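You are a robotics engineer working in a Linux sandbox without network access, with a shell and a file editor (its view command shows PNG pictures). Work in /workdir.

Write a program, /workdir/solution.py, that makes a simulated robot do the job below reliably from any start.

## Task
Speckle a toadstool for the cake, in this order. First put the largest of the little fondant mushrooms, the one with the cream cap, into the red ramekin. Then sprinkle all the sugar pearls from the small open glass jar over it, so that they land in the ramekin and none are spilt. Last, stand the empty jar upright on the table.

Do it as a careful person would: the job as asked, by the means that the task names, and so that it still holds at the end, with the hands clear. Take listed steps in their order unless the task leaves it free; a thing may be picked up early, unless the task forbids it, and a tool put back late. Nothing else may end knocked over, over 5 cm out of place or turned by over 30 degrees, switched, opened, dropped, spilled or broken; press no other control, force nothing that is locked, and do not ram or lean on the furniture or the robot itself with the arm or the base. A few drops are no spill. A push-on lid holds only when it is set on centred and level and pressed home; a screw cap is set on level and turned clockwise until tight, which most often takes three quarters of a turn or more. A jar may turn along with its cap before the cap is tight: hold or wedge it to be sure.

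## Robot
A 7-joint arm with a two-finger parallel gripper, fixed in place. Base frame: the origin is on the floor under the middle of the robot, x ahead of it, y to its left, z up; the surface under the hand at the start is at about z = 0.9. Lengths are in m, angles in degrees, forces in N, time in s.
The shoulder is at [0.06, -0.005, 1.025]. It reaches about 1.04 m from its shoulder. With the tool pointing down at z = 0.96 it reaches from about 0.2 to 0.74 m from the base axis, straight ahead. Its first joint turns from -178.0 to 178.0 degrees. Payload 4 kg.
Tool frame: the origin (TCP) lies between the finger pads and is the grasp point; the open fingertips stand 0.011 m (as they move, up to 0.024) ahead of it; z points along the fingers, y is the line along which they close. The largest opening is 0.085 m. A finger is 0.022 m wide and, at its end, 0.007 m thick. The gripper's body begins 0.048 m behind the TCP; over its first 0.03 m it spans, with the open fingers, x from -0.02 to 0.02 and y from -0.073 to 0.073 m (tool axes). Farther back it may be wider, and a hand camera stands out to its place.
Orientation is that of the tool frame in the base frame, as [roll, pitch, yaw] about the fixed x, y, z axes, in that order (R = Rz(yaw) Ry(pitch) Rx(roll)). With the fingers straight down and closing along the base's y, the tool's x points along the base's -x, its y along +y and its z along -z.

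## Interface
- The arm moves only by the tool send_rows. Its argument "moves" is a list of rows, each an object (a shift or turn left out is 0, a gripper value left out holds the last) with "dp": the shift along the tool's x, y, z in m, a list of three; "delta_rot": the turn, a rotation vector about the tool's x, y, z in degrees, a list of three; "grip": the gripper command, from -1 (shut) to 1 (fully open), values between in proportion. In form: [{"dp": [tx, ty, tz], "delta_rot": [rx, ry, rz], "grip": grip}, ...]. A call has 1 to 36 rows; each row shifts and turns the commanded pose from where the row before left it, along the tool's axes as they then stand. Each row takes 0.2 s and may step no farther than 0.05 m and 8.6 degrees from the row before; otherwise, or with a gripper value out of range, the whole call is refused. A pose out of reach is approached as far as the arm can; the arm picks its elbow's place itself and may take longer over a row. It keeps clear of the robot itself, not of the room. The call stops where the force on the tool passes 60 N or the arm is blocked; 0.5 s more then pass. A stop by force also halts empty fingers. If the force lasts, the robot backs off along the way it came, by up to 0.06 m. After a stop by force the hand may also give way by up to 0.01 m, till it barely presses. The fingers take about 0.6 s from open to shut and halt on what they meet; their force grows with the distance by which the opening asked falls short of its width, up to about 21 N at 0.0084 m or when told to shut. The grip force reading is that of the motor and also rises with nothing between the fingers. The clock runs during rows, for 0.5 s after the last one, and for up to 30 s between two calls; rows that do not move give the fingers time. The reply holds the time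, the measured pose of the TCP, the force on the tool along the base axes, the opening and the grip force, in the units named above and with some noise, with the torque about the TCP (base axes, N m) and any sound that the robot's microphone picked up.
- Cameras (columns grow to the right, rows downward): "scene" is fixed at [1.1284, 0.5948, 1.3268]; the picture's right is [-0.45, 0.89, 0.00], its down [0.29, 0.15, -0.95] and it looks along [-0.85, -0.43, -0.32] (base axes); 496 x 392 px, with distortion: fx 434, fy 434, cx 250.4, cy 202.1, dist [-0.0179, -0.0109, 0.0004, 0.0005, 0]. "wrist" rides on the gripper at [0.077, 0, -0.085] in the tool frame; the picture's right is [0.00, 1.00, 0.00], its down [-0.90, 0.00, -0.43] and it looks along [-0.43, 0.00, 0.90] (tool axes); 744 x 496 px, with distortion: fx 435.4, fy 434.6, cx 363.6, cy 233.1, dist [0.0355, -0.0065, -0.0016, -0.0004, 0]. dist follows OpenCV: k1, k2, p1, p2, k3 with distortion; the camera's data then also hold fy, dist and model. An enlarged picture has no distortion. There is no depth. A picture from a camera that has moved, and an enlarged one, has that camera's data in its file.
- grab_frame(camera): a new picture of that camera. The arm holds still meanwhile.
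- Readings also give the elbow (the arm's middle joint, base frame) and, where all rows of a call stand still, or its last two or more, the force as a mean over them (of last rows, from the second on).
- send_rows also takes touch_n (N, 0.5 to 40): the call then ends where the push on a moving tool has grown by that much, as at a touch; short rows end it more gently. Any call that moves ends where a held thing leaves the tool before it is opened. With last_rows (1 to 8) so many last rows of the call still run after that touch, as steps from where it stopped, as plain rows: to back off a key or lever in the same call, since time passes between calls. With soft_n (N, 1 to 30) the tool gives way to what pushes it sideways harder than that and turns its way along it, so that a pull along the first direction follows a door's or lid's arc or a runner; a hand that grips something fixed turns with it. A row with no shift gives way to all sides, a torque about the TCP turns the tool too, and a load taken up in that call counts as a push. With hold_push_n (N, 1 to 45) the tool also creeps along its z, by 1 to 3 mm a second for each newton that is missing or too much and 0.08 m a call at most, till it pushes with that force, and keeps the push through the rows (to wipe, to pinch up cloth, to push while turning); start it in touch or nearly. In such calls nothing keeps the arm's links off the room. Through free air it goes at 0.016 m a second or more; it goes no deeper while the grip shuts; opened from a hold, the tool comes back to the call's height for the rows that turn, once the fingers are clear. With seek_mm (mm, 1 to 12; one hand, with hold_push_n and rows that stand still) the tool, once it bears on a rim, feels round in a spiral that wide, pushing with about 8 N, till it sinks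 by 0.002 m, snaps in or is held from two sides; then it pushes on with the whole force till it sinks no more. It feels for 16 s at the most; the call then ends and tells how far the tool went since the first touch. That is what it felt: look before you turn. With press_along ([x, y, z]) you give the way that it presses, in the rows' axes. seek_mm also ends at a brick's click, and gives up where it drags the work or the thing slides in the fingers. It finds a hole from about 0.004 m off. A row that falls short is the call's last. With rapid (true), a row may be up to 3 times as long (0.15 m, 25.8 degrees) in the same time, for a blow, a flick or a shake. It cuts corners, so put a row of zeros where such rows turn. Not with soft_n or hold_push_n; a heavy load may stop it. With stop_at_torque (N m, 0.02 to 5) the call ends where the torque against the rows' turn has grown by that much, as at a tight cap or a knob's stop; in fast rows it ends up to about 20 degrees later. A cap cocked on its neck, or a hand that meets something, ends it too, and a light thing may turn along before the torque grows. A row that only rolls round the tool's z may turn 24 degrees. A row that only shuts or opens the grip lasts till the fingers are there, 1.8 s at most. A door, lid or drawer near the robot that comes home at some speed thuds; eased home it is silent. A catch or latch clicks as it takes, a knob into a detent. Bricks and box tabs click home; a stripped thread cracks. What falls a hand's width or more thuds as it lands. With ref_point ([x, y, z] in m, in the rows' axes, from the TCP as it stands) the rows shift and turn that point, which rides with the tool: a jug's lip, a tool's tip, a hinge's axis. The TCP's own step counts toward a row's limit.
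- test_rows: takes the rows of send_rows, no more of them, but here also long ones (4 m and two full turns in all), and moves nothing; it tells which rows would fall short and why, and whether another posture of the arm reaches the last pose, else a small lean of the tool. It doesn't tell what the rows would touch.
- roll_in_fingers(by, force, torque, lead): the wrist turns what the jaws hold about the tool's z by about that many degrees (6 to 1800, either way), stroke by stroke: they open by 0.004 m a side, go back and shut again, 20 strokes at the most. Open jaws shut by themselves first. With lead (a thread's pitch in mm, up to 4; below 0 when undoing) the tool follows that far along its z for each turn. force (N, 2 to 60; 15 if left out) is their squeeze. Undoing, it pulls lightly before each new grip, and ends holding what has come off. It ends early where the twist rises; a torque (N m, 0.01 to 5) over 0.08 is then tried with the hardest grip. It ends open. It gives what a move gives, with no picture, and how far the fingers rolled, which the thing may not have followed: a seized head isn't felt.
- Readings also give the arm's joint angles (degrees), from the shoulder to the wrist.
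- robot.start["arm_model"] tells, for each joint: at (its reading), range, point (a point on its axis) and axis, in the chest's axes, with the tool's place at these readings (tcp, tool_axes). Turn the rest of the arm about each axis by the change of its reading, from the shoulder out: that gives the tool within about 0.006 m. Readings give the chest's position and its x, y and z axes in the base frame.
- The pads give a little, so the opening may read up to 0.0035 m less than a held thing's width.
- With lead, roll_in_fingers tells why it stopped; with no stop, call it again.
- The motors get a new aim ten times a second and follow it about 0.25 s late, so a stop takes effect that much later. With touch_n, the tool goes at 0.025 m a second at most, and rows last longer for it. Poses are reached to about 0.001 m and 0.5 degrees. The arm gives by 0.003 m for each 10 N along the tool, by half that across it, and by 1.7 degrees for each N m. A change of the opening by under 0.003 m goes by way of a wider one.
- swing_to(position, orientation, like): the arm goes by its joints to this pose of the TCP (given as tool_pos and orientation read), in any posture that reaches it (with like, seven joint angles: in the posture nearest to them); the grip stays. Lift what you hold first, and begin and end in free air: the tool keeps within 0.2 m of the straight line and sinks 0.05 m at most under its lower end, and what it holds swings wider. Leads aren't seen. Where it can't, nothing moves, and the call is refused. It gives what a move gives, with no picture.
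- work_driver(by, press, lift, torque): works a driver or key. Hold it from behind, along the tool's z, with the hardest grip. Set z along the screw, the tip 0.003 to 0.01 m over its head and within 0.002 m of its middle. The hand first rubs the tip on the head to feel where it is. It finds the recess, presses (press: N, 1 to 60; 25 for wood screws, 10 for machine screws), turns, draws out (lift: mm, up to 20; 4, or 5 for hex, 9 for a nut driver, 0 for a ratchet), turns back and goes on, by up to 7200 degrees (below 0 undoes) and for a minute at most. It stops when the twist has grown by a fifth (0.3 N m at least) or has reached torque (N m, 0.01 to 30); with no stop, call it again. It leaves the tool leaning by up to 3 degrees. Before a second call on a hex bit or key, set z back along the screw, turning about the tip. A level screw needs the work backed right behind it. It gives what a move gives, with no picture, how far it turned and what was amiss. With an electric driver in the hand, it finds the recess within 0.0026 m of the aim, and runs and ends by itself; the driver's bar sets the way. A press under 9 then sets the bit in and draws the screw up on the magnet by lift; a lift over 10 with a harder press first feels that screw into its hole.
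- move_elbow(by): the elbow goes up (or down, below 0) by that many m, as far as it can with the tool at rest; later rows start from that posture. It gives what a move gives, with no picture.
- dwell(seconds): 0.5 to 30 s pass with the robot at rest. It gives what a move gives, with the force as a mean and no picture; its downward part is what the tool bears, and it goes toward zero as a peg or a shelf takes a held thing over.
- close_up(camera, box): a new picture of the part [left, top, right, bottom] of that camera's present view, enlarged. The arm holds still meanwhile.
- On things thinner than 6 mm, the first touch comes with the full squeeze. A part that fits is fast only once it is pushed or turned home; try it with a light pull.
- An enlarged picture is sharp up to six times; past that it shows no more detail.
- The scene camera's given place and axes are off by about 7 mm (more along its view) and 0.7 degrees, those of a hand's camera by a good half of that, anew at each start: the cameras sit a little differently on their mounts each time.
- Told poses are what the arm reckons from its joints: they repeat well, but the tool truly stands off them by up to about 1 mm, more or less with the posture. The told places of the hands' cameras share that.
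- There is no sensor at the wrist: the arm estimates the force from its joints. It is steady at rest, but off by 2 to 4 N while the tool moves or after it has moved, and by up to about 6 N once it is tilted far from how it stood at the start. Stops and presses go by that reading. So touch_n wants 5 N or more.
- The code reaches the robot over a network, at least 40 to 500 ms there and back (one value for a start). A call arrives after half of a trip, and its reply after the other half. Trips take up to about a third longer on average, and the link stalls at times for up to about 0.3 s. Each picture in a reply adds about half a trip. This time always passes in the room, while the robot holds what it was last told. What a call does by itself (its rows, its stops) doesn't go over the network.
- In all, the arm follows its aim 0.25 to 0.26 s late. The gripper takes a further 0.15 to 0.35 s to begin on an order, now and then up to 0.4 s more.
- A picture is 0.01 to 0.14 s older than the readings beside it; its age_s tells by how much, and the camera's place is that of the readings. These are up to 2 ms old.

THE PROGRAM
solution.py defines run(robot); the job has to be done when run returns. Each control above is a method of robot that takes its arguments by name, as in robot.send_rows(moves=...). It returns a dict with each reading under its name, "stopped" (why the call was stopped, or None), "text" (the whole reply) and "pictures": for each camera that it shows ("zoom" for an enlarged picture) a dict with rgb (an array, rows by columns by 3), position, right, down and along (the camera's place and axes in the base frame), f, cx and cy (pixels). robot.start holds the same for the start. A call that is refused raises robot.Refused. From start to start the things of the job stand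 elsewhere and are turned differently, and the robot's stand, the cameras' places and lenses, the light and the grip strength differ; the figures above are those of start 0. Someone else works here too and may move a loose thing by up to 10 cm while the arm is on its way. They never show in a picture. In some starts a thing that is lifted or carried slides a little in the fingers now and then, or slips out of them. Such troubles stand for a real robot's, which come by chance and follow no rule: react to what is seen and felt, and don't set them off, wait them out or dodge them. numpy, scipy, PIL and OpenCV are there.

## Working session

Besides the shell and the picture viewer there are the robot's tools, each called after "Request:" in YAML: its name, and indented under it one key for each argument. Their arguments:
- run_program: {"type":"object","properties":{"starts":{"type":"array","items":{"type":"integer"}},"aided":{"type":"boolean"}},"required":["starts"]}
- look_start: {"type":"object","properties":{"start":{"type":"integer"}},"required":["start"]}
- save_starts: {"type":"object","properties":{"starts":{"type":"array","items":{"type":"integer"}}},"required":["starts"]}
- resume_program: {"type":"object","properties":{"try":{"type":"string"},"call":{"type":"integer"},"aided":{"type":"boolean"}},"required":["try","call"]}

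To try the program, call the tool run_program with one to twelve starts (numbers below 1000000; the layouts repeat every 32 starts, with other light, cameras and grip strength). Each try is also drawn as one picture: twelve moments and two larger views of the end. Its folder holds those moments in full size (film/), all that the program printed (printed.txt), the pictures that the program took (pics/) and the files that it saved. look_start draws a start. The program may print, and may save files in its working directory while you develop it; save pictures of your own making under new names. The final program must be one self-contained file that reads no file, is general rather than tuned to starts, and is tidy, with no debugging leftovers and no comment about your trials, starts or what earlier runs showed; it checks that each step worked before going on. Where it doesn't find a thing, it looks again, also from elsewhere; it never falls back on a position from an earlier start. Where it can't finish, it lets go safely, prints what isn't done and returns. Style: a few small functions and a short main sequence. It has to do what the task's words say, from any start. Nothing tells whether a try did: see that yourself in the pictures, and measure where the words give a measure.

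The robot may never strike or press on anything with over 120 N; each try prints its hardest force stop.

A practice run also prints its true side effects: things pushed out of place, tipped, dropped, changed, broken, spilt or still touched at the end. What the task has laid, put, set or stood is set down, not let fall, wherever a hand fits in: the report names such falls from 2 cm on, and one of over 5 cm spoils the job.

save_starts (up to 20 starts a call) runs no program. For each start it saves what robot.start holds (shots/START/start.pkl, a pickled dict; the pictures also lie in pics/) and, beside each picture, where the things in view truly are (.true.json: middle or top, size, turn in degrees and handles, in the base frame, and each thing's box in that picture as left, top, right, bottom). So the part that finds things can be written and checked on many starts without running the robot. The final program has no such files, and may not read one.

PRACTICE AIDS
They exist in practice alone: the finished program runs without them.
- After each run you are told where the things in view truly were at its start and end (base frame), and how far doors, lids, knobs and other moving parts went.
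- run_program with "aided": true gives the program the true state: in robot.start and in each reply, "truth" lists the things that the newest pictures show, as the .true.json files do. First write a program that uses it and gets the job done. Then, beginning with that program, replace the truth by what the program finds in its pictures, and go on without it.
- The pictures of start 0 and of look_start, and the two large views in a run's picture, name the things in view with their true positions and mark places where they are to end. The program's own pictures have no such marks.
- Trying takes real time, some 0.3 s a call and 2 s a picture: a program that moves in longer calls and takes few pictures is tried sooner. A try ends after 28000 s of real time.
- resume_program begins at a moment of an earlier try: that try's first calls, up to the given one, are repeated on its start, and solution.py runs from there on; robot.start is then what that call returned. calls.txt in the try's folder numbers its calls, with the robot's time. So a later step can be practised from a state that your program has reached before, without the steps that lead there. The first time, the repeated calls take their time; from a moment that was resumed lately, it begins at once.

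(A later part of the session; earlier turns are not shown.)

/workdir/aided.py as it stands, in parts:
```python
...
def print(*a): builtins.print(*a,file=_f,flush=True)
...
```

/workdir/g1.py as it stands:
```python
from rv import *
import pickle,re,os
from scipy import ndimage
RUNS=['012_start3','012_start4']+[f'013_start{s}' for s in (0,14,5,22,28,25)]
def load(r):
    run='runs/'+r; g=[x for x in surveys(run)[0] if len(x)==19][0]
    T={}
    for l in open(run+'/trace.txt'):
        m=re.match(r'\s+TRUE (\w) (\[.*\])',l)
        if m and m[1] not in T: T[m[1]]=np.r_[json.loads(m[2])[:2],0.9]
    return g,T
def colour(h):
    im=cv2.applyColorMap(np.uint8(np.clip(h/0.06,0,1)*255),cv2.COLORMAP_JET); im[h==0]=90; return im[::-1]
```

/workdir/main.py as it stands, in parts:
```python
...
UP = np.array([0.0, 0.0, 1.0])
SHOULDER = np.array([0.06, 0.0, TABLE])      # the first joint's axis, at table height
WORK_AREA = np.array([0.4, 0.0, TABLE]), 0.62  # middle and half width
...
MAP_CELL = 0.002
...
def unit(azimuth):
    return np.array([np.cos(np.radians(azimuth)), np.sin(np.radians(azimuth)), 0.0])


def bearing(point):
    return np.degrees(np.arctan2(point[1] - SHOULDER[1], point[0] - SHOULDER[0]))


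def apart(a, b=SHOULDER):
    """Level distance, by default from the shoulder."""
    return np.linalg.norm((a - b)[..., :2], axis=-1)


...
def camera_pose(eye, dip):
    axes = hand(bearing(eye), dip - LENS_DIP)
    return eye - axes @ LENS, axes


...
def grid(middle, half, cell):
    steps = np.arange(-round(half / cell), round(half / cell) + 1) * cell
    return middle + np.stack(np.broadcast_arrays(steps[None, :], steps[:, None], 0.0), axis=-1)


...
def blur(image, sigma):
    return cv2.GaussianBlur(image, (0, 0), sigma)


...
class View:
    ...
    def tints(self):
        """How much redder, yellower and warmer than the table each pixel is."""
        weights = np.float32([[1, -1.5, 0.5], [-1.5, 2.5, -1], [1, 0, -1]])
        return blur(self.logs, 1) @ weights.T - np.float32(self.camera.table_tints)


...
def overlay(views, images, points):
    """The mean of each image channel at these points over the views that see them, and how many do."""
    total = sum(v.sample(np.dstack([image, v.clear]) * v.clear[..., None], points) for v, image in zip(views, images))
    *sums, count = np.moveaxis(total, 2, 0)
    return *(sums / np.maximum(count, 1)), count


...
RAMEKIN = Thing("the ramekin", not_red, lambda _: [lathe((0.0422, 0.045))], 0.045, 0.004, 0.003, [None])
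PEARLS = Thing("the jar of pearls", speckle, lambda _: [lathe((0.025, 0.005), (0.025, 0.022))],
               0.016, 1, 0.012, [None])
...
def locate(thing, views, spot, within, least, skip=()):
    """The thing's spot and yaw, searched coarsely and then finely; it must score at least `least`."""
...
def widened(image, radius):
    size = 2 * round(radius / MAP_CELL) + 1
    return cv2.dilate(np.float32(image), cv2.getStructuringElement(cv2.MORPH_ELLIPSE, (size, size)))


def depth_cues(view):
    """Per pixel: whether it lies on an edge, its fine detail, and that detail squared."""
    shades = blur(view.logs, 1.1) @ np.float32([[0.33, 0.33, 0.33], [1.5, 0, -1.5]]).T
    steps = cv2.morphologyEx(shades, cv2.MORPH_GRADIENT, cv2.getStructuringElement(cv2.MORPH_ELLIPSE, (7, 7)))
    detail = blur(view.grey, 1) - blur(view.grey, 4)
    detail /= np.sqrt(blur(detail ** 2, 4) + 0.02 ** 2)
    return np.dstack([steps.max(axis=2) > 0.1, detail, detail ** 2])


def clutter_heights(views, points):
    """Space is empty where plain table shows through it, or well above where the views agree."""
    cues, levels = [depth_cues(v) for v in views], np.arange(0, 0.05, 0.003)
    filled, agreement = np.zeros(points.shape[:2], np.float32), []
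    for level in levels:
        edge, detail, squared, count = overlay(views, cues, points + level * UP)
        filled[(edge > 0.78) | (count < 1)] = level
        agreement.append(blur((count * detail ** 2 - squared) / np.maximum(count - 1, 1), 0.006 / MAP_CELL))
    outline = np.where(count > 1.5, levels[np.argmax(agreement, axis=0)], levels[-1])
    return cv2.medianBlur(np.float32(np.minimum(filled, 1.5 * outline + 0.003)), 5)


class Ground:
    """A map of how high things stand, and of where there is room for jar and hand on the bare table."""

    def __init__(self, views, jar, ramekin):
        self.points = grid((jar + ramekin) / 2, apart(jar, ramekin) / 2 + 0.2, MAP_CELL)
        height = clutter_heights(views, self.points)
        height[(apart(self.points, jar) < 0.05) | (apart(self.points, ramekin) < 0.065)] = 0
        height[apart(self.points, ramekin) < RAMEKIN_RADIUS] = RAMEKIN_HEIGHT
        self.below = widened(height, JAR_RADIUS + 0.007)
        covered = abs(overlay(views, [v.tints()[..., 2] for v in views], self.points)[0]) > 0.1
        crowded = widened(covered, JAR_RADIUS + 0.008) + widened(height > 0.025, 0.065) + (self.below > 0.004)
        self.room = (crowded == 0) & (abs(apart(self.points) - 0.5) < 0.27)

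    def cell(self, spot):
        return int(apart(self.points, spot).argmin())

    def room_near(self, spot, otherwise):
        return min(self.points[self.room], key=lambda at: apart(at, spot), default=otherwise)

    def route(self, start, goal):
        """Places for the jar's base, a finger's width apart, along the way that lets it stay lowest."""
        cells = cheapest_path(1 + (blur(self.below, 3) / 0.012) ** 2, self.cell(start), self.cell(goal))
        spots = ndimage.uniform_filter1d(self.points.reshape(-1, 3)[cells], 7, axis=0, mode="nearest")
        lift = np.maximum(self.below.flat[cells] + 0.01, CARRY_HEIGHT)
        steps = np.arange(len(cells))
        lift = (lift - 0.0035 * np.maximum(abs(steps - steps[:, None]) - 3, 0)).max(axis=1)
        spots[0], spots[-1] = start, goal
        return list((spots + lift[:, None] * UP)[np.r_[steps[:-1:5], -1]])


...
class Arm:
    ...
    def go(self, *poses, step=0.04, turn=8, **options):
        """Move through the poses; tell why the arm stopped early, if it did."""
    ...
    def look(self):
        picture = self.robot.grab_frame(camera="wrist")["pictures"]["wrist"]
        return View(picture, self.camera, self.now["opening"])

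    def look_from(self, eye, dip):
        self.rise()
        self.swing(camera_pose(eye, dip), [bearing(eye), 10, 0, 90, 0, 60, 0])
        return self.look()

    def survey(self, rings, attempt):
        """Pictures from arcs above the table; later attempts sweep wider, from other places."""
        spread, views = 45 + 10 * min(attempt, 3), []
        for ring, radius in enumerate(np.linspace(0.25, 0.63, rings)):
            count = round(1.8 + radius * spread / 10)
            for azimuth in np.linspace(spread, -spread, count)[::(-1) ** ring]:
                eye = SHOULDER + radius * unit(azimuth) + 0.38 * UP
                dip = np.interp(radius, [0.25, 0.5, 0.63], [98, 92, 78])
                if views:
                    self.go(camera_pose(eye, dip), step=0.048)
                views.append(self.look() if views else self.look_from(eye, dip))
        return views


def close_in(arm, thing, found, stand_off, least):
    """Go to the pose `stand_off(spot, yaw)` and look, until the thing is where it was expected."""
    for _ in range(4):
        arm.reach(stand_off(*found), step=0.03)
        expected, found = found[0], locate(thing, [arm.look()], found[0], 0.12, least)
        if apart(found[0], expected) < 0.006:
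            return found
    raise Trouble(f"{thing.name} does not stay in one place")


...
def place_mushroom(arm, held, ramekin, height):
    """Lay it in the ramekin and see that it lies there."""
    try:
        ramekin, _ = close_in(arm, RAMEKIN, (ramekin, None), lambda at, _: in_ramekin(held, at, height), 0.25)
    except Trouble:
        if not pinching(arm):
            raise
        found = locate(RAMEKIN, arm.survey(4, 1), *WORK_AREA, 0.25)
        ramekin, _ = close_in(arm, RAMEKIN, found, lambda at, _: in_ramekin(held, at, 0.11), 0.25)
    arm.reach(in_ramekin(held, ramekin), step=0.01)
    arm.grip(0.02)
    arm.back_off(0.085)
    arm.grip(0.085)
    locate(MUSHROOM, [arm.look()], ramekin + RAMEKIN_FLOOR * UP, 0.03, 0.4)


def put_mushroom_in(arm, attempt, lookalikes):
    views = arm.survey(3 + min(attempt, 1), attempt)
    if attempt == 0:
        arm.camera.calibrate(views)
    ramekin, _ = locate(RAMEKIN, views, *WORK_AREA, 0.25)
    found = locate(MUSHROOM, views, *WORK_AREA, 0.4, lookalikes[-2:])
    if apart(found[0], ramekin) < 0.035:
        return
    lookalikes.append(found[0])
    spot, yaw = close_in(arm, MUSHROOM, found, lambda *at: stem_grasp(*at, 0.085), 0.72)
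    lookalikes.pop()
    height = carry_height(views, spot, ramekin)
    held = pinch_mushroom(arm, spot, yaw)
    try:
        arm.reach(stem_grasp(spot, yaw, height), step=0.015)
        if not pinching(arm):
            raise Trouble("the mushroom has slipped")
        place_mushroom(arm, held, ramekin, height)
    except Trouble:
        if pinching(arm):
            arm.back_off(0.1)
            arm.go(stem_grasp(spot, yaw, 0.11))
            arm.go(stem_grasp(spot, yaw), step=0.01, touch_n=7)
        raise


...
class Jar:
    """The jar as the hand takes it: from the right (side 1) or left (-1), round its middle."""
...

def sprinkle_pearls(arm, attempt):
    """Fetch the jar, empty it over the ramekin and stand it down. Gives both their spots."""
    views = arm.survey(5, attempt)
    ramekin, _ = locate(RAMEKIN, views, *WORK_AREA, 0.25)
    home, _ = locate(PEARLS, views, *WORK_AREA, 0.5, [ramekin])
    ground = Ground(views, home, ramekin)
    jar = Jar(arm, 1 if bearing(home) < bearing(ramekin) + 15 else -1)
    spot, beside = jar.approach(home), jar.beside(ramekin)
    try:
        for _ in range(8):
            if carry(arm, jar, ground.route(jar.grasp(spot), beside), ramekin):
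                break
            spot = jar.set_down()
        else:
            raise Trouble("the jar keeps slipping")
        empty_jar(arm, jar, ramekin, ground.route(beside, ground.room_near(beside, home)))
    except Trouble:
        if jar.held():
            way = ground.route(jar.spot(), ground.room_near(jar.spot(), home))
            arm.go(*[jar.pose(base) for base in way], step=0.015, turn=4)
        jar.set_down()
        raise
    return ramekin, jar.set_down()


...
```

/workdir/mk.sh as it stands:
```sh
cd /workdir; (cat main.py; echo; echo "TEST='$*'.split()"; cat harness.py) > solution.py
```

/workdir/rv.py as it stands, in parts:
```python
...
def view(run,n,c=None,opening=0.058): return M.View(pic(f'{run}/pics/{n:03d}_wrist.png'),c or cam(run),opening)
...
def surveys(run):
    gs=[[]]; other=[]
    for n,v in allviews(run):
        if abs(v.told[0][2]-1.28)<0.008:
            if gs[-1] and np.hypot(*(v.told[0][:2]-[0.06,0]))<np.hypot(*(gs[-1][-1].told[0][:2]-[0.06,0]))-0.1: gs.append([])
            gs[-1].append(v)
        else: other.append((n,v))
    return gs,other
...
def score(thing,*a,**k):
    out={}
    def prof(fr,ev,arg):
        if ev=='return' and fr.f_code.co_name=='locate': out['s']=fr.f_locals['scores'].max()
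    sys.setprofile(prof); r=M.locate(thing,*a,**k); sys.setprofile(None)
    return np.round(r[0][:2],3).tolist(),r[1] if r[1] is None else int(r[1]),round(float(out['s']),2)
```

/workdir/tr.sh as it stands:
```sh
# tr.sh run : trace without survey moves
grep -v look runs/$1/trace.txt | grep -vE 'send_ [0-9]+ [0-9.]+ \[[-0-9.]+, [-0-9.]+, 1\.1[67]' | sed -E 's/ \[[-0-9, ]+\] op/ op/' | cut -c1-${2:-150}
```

View /tmp/a.png

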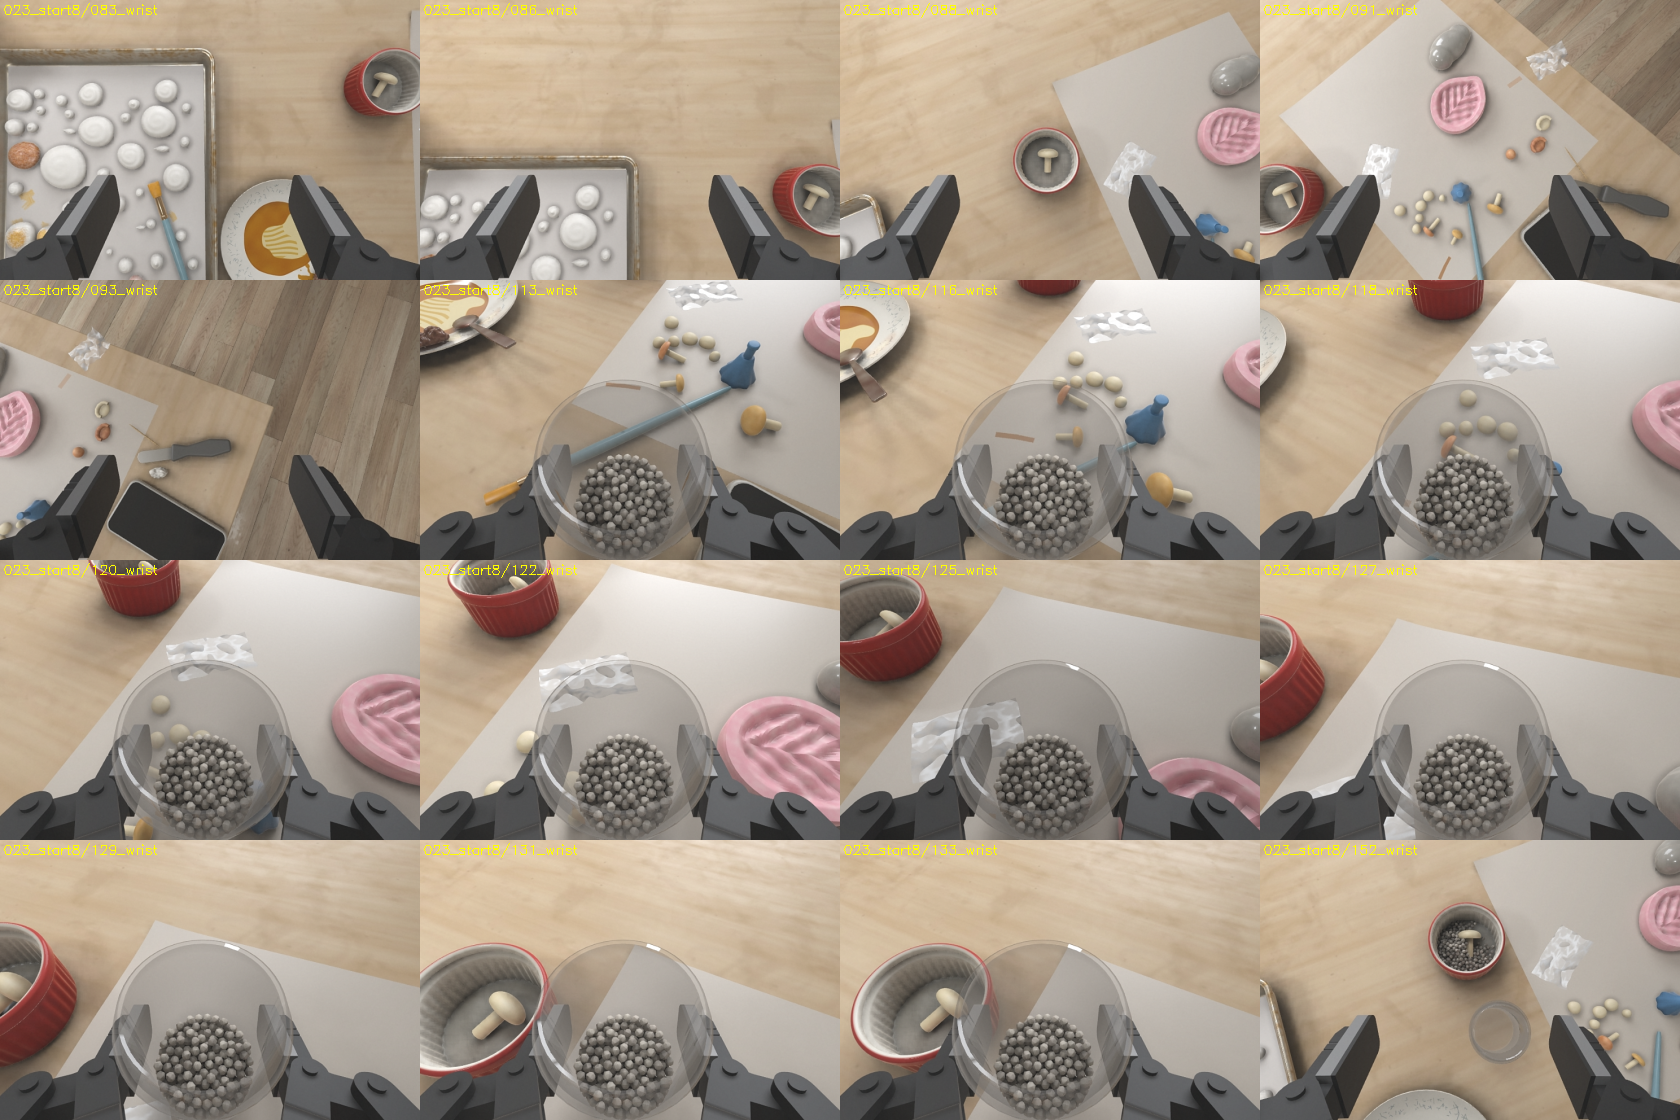

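View /tmp/r.png

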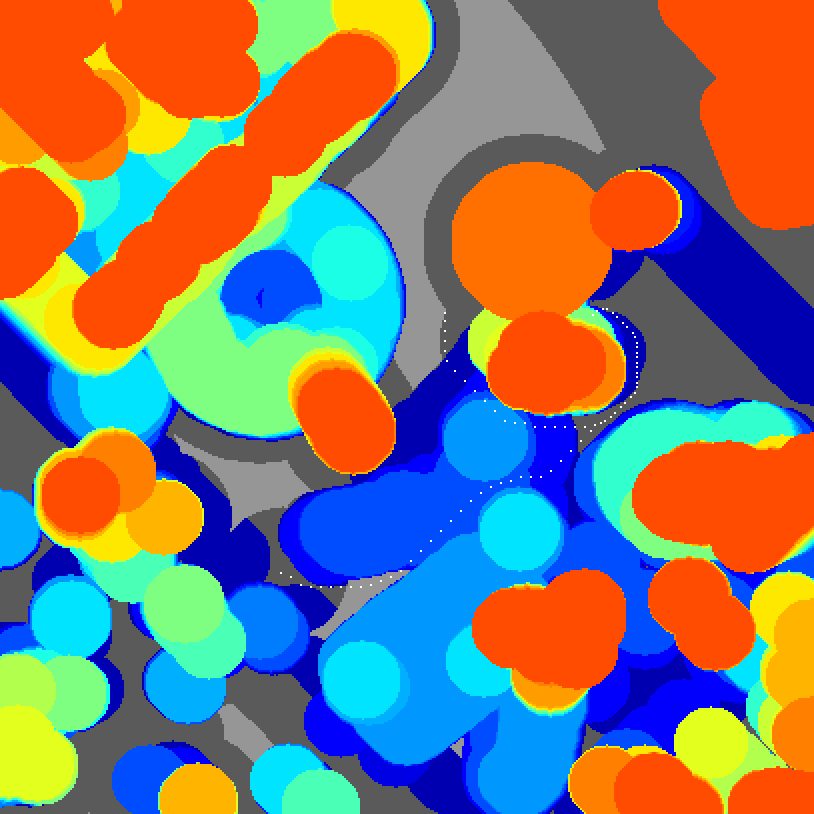

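```bash
cd /workdir && cat g2.py; cat > g3.py <<'P'
import sys,glob,re,cv2,numpy as np,pickle
import main as M, rv
def info(run):
    t=open(run+'/trace.txt').read()
    J=re.findall(r'locate the jar of pearls n19 score \S+ \[([^\]]*)\]',t); K=re.findall(r'locate the ramekin n19 score \S+ \[([^\]]*)\]',t)
    f=lambda s:np.array([float(x) for x in s.split()])
    return f(J[0]),f(K[0])
def survey(run):
    gs,_=rv.surveys(run); return [g for g in gs if len(g)>=17][0]
if __name__=='__main__':
    run=sys.argv[1]; V=survey(run); J,K=info(run)
    pts=M.grid((J+K)/2+[0.05,-0.03,0],0.25,M.MAP_CELL)
    cues=[M.depth_cues(v) for v in V]; levels=np.arange(0,0.05,0.003)
    filled=np.zeros(pts.shape[:2],np.float32); ag=[]; E=[]
    for l in levels:
        e,d,s,c=M.overlay(V,cues,pts+l*M.UP); filled[(e>0.78)|(c<1)]=l; E.append(e)
        ag.append(M.blur((c*d**2-s)/np.maximum(c-1,1),3))
    out=levels[np.argmax(ag,0)]
    col=lambda h:cv2.applyColorMap(np.uint8(np.clip(h/0.05,0,1)*255),cv2.COLORMAP_JET)
    rgb=lambda z:np.uint8(np.dstack(M.overlay(V,[np.exp(v.logs)-8 for v in V],pts+z*M.UP)[:3]))[...,::-1]
    ims=[rgb(0.003),rgb(0.033),col(filled),col(out),col(M.clutter_heights(V,pts)),col(c/200)]
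    ims=[cv2.resize(i[::-1],None,fx=2,fy=2,interpolation=0) for i in ims]
    cv2.imwrite('/tmp/a.png',np.vstack([np.hstack(ims[:3]),np.hstack(ims[3:])]))
P
python g3.py runs/023_start8
```

```text
from g1 import *
import time
ims=[]
for r in RUNS:
    views,T=load(r); t=time.process_time()
    G=M.Ground(views,T['J'],T['K']); jar=M.Jar(None,1 if M.bearing(T['J'])<M.bearing(T['K'])+15 else -1)
    B=jar.beside(T['K']); way=G.route(T['J'],B); on=G.route(B,G.room_near(B,T['J']))
    print(r,round(time.process_time()-t,1),' '.join(str(round((b[2]-0.9)*1000)) for b in way+on).replace('18','.'),len(on))
    h=G.below; im=cv2.applyColorMap(np.uint8(h/0.06*255),cv2.COLORMAP_JET); im[h==0]=90; im[G.room]=150
    for b in way: im.reshape(-1,3)[G.cell(b)]=255
    for b in on: im.reshape(-1,3)[G.cell(b)]=(255,0,255)
    n=len(im); im=im[n//8:-n//8,n//8:-n//8]
    ims.append(cv2.resize(im[::-1],(450,450),interpolation=cv2.INTER_NEAREST))
cv2.imwrite('v/a.png',np.vstack([np.hstack(ims[:4]),np.hstack(ims[4:])]))
```

View /tmp/a.png

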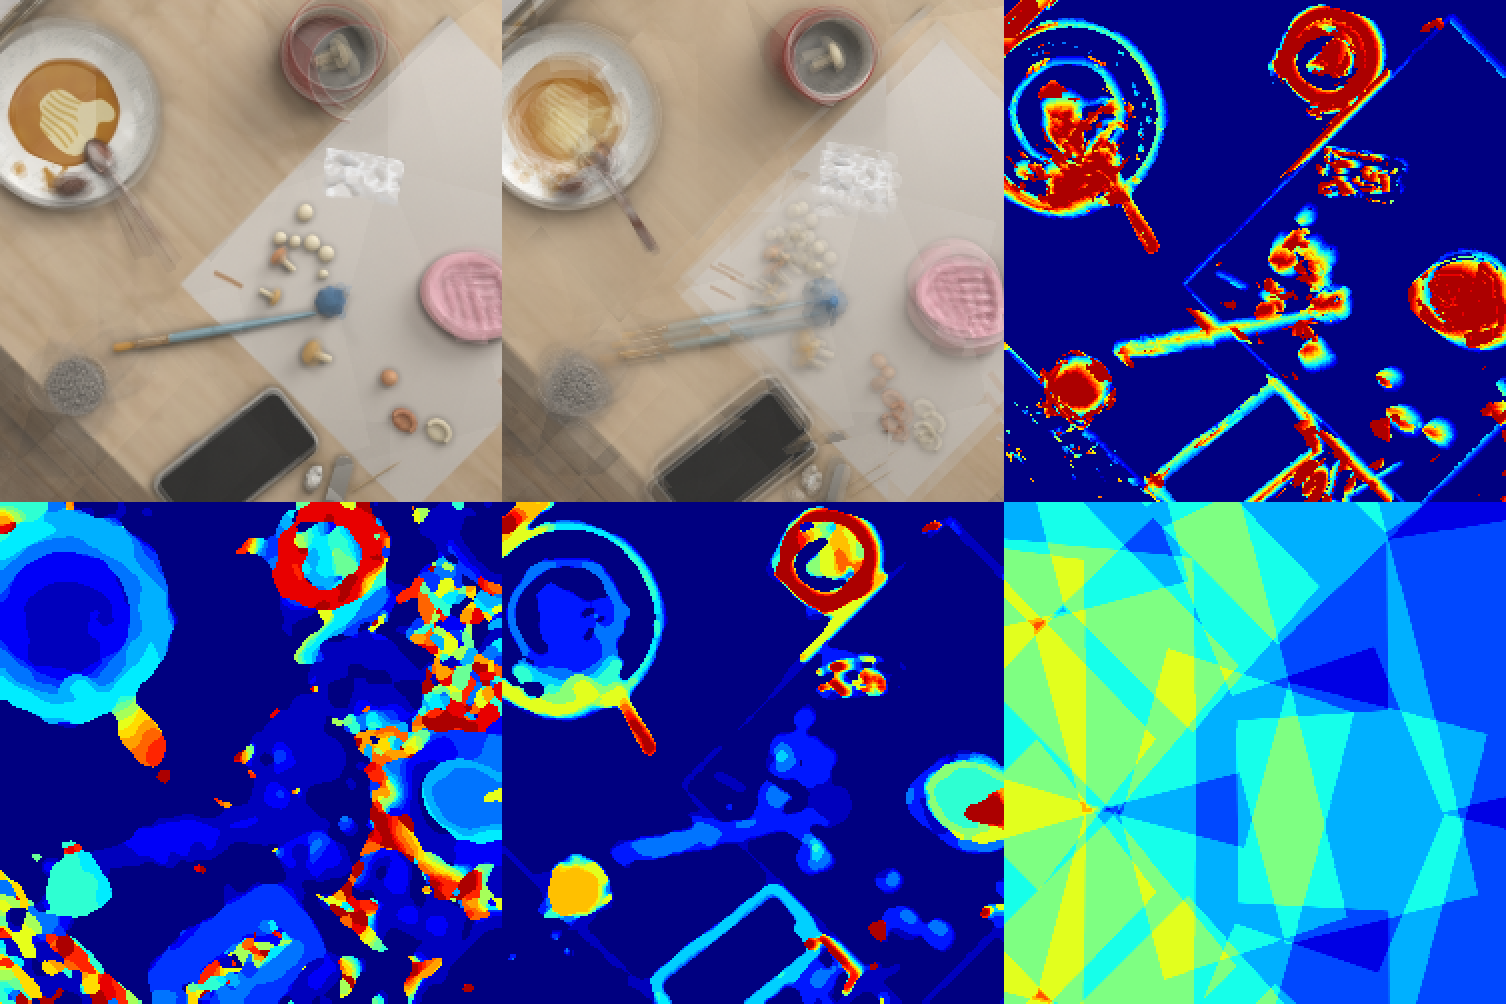

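```bash
cd /workdir && sh tr.sh 023_start23 150 | sed -n 1,42p; for s in 26 18; do echo == $s; sh tr.sh 023_start$s 150 | grep -B4 -A2 'TRUE K' | tail -n 8; done; echo; grep -B3 -A3 REFUSED runs/023_start10/trace.txt | cut -c1-170
```

```text
     TRUE M [0.506, 0.027, 0.913] -150.0 8
     TRUE K [0.643, 0.437, 0.923] 170.0 0
     TRUE J [0.296, 0.027, 0.942] -119.0 0
1 swing 0 8.2 [0.2029, 0.1429, 1.1759] op 0.085 0.0 [-0.6, -0.2, 0.8] 
  > calibrate [-2.2 -0.8  1.7] [0.26 0.32 0.24] tints [0.   0.03 0.22]
  > locate the ramekin n12 score 0.69 [0.6455 0.437  0.9   ] yaw None err [2.5 0. ]
  > locate the mushroom n12 score 0.65 [0.5085 0.028  0.9   ] yaw 27 err [2.5 1. ]
25 send_ 17 41.8 [0.4947, 0.0213, 1.0093] op 0.085 0.0 [-0.3, -1.4, 0.1] 
  > locate the mushroom n1 score 0.85 [0.507 0.027 0.9  ] yaw 27 err [1. 0.]
  > locate the jar of pearls n12 score 0.73 [0.298 0.028 0.9  ] yaw None err [2. 1.]
27 send_ 1 45.1 [0.4942, 0.021, 1.0094] op 0.0265 0.0 [-0.7, -1.0, -0.3] 
28 send_ 3 46.3 [0.4943, 0.0204, 0.9514] op 0.0265 0.0 [1.0, 0.6, -0.3] 
29 send_ 5 47.8 [0.4951, 0.0207, 0.9275] op 0.0265 0.1 [-1.5, 0.7, -1.3] 
30 send_ 1 48.8 [0.4951, 0.0207, 0.9275] op 0.0125 0.1 [-1.6, 0.9, -1.3] 
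31 send_ 1 50.2 [0.4951, 0.0207, 0.9275] op 0.0082 17.9 [-1.6, 0.8, -1.0] 
32 send_ 1 51.3 [0.4952, 0.0207, 0.9276] op 0.0125 0.1 [-1.6, 0.7, -1.1] 
33 send_ 1 52.3 [0.4952, 0.0207, 0.9276] op 0.009 1.6 [-1.7, 0.8, -1.0] 
34 send_ 4 53.7 [0.4939, 0.0205, 0.9856] op 0.009 1.5 [0.1, -1.0, -2.2] 
     TRUE M [0.505, 0.027, 0.971] -150.0 8
35 send_ 14 57.0 [0.6222, 0.4162, 0.9857] op 0.009 1.3 [-0.2, 0.0, -1.0] 
     TRUE M [0.634, 0.427, 0.976] -141.0 14
     TRUE K [0.692, 0.451, 0.923] 166.0 0
     TRUE M [0.634, 0.427, 0.975] -141.0 14
  > locate the ramekin n1 score 0.54 [0.693  0.4495 0.9   ] yaw None err [ 1.  -1.5]
37 send_ 2 58.3 [0.6647, 0.4271, 0.9854] op 0.009 1.6 [0.0, 1.2, -1.8] 
     TRUE M [0.678, 0.438, 0.977] -141.0 19
  > locate the ramekin n1 score 0.51 [0.693 0.449 0.9  ] yaw None err [ 1. -2.]
39 send_ 6 60.3 [0.6813, 0.437, 0.936] op 0.009 1.1 [-1.0, -1.0, -0.6] 
     TRUE M [0.694, 0.448, 0.928] -142.0 19
40 send_ 1 61.4 [0.6812, 0.437, 0.936] op 0.0195 0.0 [-1.0, -0.9, -0.6] 
     TRUE M [0.697, 0.45, 0.921] -142.0 7
41 send_ 5 63.0 [0.6544, 0.4188, 1.0146] op 0.0195 0.1 [-0.1, -0.5, -2.0] 
42 send_ 1 64.5 [0.6546, 0.4194, 1.0154] op 0.085 0.1 [-0.1, -0.4, -1.5] 
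  > locate the mushroom n1 score 0.59 [0.6985 0.449  0.908 ] yaw 33 err [ 1.5 -1. ]
44 send_ 1 65.7 [0.6546, 0.4194, 1.0154] op 0.085 0.1 [0.0, -0.5, -1.7] 
45 send_ 6 68.2 [0.551, 0.3454, 1.1489] op 0.085 0.0 [-1.2, 1.0, -0.9] 
46 swing 0 72.0 [0.2035, 0.1429, 1.1759] op 0.085 0.0 [0.0, -0.2, -2.5] 
  > locate the ramekin n19 score 0.60 [0.694  0.4505 0.9   ] yaw None err [ 2.  -0.5]
  > locate the jar of pearls n19 score 0.76 [0.2975 0.0275 0.9   ] yaw None err [1.5 0.5]
84 swing 0 126.5 [0.3361, -0.0875, 1.0917] op 0.085 0.1 [1.1, -1.2, -0.6] 
85 send_ 1 127.4 [0.3356, -0.0869, 1.0919] op 0.085 0.0 [1.2, -1.2, -0.9] 
  > locate the jar of pearls n1 score 0.86 [0.2975 0.0275 0.9   ] yaw None err [1.5 0.5]
== 26
--
122 send_ 10 179.6 [0.7596, 0.2937, 0.9433] op 0.0567 40.9 [3.3, 1.1, -0.4] stopped in row 9: the force on the tool changed by as much as was aske
     TRUE J [0.758, 0.295, 0.944] -81.0 0
123 send_ 1 180.8 [0.7593, 0.2939, 0.9429] op 0.0853 0.1 [2.4, 0.4, -0.4] 
     TRUE M [0.651, 0.276, 0.921] -148.0 8
     TRUE K [0.65, 0.279, 0.923] -142.0 0
     TRUE J [0.758, 0.295, 0.942] -81.0 0
124 send_ 5 182.4 [0.7374, 0.2249, 0.9859] op 0.0853 0.1 [4.1, -0.9, -1.4] 
== 18
--
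36 send_ 1 59.8 [0.6814, 0.3453, 0.9377] op 0.0196 0.0 [0.0, 1.1, 0.4] 
     TRUE M [0.699, 0.355, 0.921] -147.0 8
37 send_ 5 61.4 [0.6612, 0.3339, 1.0189] op 0.02 0.1 [-0.2, 0.3, -1.7] 
     TRUE M [0.699, 0.354, 0.921] -148.0 8
     TRUE K [0.697, 0.357, 0.923] -172.0 0
38 send_ 1 63.2 [0.6613, 0.3335, 1.0193] op 0.0852 0.1 [-0.3, 1.5, -0.4] 
  > locate the mushroom n1 score 0.66 [0.697 0.354 0.908] yaw 30 err [-2.  0.]

79 look
  > locate the ramekin n19 score 0.73 [0.5225 0.34   0.9   ] yaw None err [1.5 3. ]
  > locate the jar of pearls n19 score 0.76 [0.5155 0.093  0.9   ] yaw None err [1.5 2. ]
REFUSED swing_to it found no way there; nothing moved
80 send_ 18 120.6 [0.5259, -0.0288, 1.091] [-29, 40, 4, 69, -50, 110, 127] op 0.0851 0.1 [1.6, -1.7, 0.4] 
81 send_ 1 122.2 [0.5243, -0.0281, 1.0914] [-29, 40, 4, 69, -50, 110, 127] op 0.0851 0.1 [2.9, -0.9, -0.9] 
82 look
```

```bash
cd /workdir && cat > g4.py <<'P'
import glob,numpy as np,main as M,rv,g3
for run in sorted(glob.glob('runs/023_*')):
    gs,_=rv.surveys(run); J,K=g3.info(run)
    a=rv.score(M.PEARLS,gs[0],*M.WORK_AREA,0); b=rv.score(M.PEARLS,gs[0],*M.WORK_AREA,0,[np.r_[a[0],0.9]+0.019*M.unit(x) for x in range(0,360,45)]+[np.r_[a[0],0.9]])
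    V=g3.survey(run); pts=M.grid(np.array([0.55,0.05,0.906]),0.2,0.002)
    w=M.overlay(V,[v.tints()[...,2] for v in V],pts)[0]
    i=np.unravel_index(M.blur(w,2).argmin(),w.shape)
    print(run,len(gs[0]),J[:2],a,b,'coldest',pts[i].round(3),w[i].round(2),np.percentile(w,[0.1,0.3,0.6,1,2,10]).round(2))
P
python g4.py
```

```text
runs/023_start10 12 [0.5155 0.093 ] ([0.516, 0.094], None, 0.73) ([0.82, -0.211], None, 0.34) coldest [ 0.608 -0.06   0.906] -0.76 [-0.74 -0.59 -0.44 -0.36 -0.25 -0.18]
runs/023_start13 12 [0.3175 0.061 ] ([0.318, 0.061], None, 0.74) ([0.854, -0.108], None, 0.33) coldest [0.642 0.046 0.906] -0.74 [-0.71 -0.56 -0.45 -0.36 -0.25 -0.21]
runs/023_start18 12 [0.331  0.0305] ([0.332, 0.03], None, 0.76) ([0.852, -0.109], None, 0.25) coldest [0.64  0.046 0.906] -0.74 [-0.71 -0.56 -0.46 -0.36 -0.25 -0.21]
runs/023_start23 12 [0.2975 0.0275] ([0.298, 0.028], None, 0.74) ([0.456, -0.175], None, 0.29) coldest [0.608 0.01  0.906] -0.76 [-0.72 -0.58 -0.44 -0.35 -0.24 -0.19]
runs/023_start26 12 [0.5295 0.1125] ([0.53, 0.112], None, 0.77) ([0.853, -0.181], None, 0.28) coldest [ 0.644 -0.026  0.906] -0.75 [-0.73 -0.59 -0.45 -0.36 -0.25 -0.19]
runs/023_start29 12 [0.326  0.0275] ([0.326, 0.028], None, 0.75) ([0.14, -0.169], None, 0.26) coldest [0.642 0.046 0.906] -0.75 [-0.71 -0.56 -0.45 -0.36 -0.25 -0.21]
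runs/023_start31 12 [ 0.323 -0.006] ([0.324, -0.006], None, 0.74) ([0.85, -0.174], None, 0.31) coldest [ 0.642 -0.026  0.906] -0.75 [-0.72 -0.59 -0.45 -0.35 -0.26 -0.19]
runs/023_start8 12 [ 0.423 -0.075] ([0.423, -0.075], None, 0.75) ([0.888, -0.138], None, 0.4) coldest [0.678 0.012 0.906] -0.75 [-0.71 -0.58 -0.46 -0.37 -0.25 -0.21]
```

```bash
cd /workdir && cat > g5.py <<'P'
import glob,sys,cv2,numpy as np,main as M,rv,g3
ims=[]
for run in ['runs/023_start8','runs/023_start10','runs/023_start18','runs/023_start23']:
    V=g3.survey(run); pts=M.grid(np.array([0.55,0.05,0.906]),0.2,0.002)
    w=M.overlay(V,[v.tints()[...,2] for v in V],pts)[0]; P=pts[np.unravel_index(M.blur(w,2).argmin(),w.shape)]*[1,1,0]+[0,0,0.9]
    pts=M.grid(P-[0.05,0,0],0.1,0.002); row=[]
    for th in (-0.3,-0.4,-0.5):
        cue=[v.tints()[...,2]<th for v in V]; h=np.zeros(pts.shape[:2])
        for l in np.arange(0,0.05,0.003):
            e,c=M.overlay(V,cue,pts+l*M.UP); h[e>0.78]=l
        row.append(cv2.resize(cv2.applyColorMap(np.uint8(h/0.05*255),cv2.COLORMAP_JET)[::-1],None,fx=3,fy=3,interpolation=0))
        print(run,th,h[M.apart(pts,P)<0.015].max(),h[M.apart(pts,P)>0.025].max())
    ims.append(np.vstack(row))
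cv2.imwrite('/tmp/a.png',np.hstack(ims))
P
python g5.py
```

```text
runs/023_start8 -0.3 0.045 0.015
runs/023_start8 -0.4 0.045 0.012
runs/023_start8 -0.5 0.042 0.0
runs/023_start10 -0.3 0.048 0.027
runs/023_start10 -0.4 0.048 0.021
runs/023_start10 -0.5 0.045 0.0
runs/023_start18 -0.3 0.048 0.018000000000000002
runs/023_start18 -0.4 0.048 0.012
runs/023_start18 -0.5 0.045 0.0
runs/023_start23 -0.3 0.048 0.027
runs/023_start23 -0.4 0.045 0.021
runs/023_start23 -0.5 0.042 0.0
```

View /tmp/a.png

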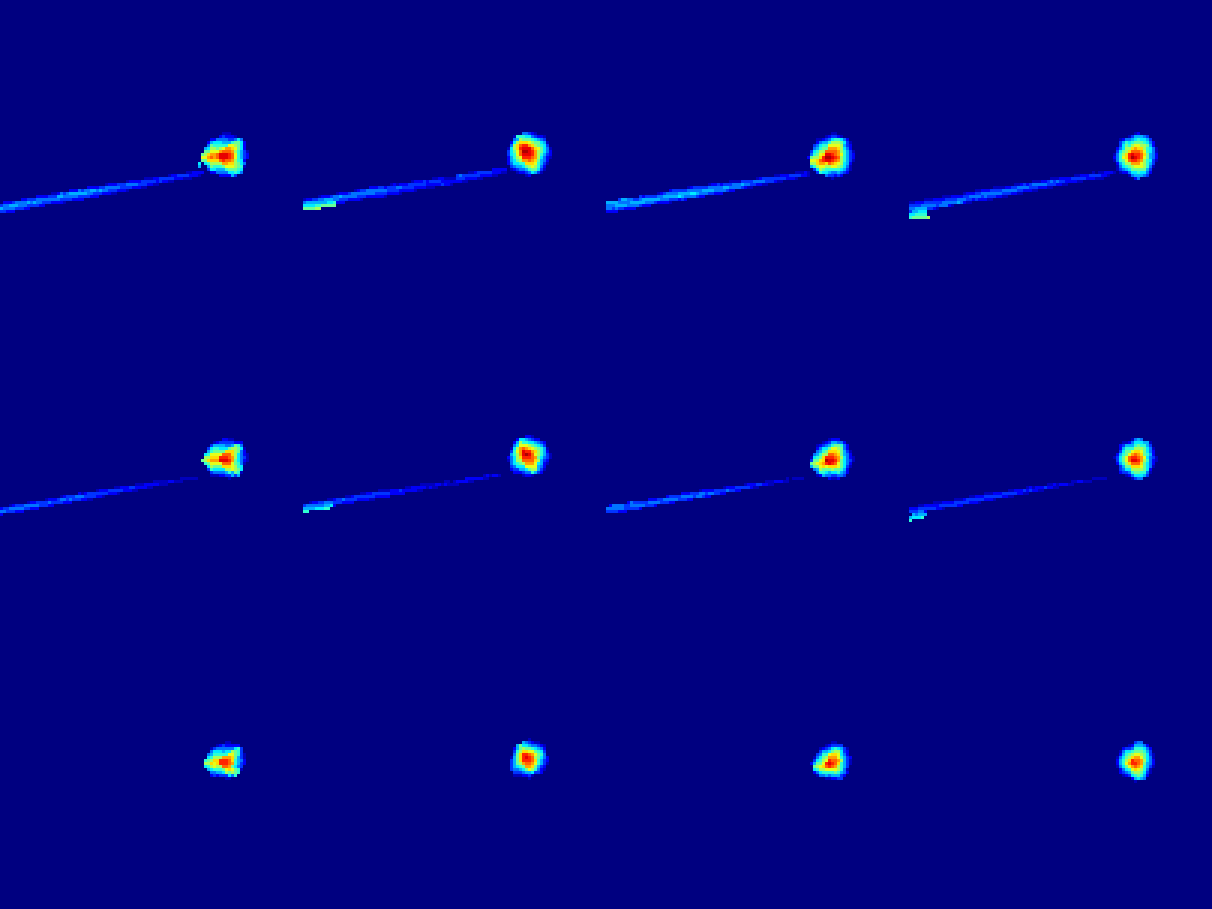

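```bash
cd /workdir && python - <<'P'
s=open('main.py').read()
a=s.index('def depth_cues'); b=s.index('class Ground:')
s=s[:a]+'''def depth_cues(view):
    """Per pixel: whether it is deep blue, whether it lies on an edge, its fine detail, and that squared."""
    shades = blur(view.logs, 1.1) @ np.float32([[0.33, 0.33, 0.33], [1.5, 0, -1.5]]).T
    steps = cv2.morphologyEx(shades, cv2.MORPH_GRADIENT, cv2.getStructuringElement(cv2.MORPH_ELLIPSE, (7, 7)))
    detail = blur(view.grey, 1) - blur(view.grey, 4)
    detail /= np.sqrt(blur(detail ** 2, 4) + 0.02 ** 2)
    return np.dstack([view.tints()[..., 2] < -0.4, steps.max(axis=2) > 0.1, detail, detail ** 2])


def clutter_heights(views, points):
    """Space is empty where plain table shows through it, or well above where the views agree.

    The blue tools have too little detail for that; they fill all space that every view sees as blue.
    """
    cues, levels = [depth_cues(v) for v in views], np.arange(0, 0.05, 0.003)
    (tools, filled), agreement = np.zeros((2, *points.shape[:2]), np.float32), []
    for level in levels:
        blue, edge, detail, squared, count = overlay(views, cues, points + level * UP)
        tools[blue > 0.78] = level
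        filled[(edge > 0.78) | (count < 1)] = level
        agreement.append(blur((count * detail ** 2 - squared) / np.maximum(count - 1, 1), 0.006 / MAP_CELL))
    outline = np.where(count > 1.5, levels[np.argmax(agreement, axis=0)], levels[-1])
    return np.maximum(tools, cv2.medianBlur(np.float32(np.minimum(filled, 1.5 * outline + 0.003)), 5))


'''+s[b:]
s=s.replace("widened(height > 0.025, 0.065)","widened(height > 0.025, 0.078)")
a=s.index('    def survey(self'); b=s.index('def close_in')
s=s[:a]+'''    def sweep(self, radii, middle, spread, spacing):
        """Pictures from arcs above the table, to either side of the bearing `middle`."""
        views = []
        for ring, radius in enumerate(radii):
            count = round(1.8 + radius * np.radians(2 * spread) / spacing)
            for azimuth in middle + np.linspace(spread, -spread, count)[::(-1) ** ring]:
                eye = SHOULDER + radius * unit(azimuth) + 0.38 * UP
                dip = np.interp(radius, [0.25, 0.5, 0.63], [98, 92, 78])
                if views:
                    self.go(camera_pose(eye, dip), step=0.048)
                views.append(self.look() if views else self.look_from(eye, dip))
        return views

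    def survey(self, attempt):
        """Look over the table; later attempts sweep wider, from other places."""
        return self.sweep(np.linspace(0.25, 0.63, 3 + min(attempt, 1)), 0, 45 + 10 * min(attempt, 3), 0.35)

    def survey_between(self, a, b):
        """Look more closely at the table between two spots."""
        spread = abs(bearing(a) - bearing(b)) / 2 + 12
        return self.sweep(np.linspace(0.72, 0.3, 4), (bearing(a) + bearing(b)) / 2, spread, 0.22)


'''+s[b:]
s=s.replace("arm.survey(4, 1)","arm.survey(1)").replace("arm.survey(3 + min(attempt, 1), attempt)","arm.survey(attempt)").replace("arm.survey(5, attempt)","arm.survey(attempt)")
s=s.replace("ground = Ground(views, home, ramekin)","ground = Ground(views + arm.survey_between(home, ramekin), home, ramekin)")
open('main.py','w').write(s)
P
grep -n "survey" main.py; sh mk.sh; python -c "import solution"
```

```text
419:    def survey(self, attempt):
423:    def survey_between(self, a, b):
494:        found = locate(RAMEKIN, arm.survey(1), *WORK_AREA, 0.25)
504:    views = arm.survey(attempt)
663:    views = arm.survey(attempt)
666:    ground = Ground(views + arm.survey_between(home, ramekin), home, ramekin)
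```

```bash
cd /workdir && python - <<'P'
s=open('main.py').read()
old=s[s.index('def sprinkle_pearls'):s.index('    jar = Jar(arm, 1 if')]
new='''def find_jar(arm, attempt):
    """The spots of jar and ramekin, and a map of the ground between them."""
    def both(views):
        ramekin, _ = locate(RAMEKIN, views, *WORK_AREA, 0.25)
        return locate(PEARLS, views, *WORK_AREA, 0.5, [ramekin])[0], ramekin

    overview = arm.survey(attempt)
    closer = arm.survey_between(*both(overview))
    spots = both(closer)
    return *spots, Ground(overview + closer, *spots)


def sprinkle_pearls(arm, attempt):
    """Fetch the jar, empty it over the ramekin and stand it down. Gives both their spots."""
    home, ramekin, ground = find_jar(arm, attempt)
'''
s=s.replace(old,new)
open('main.py','w').write(s)
P
sh mk.sh; python -c "import solution"
```

```text
(no output)
```

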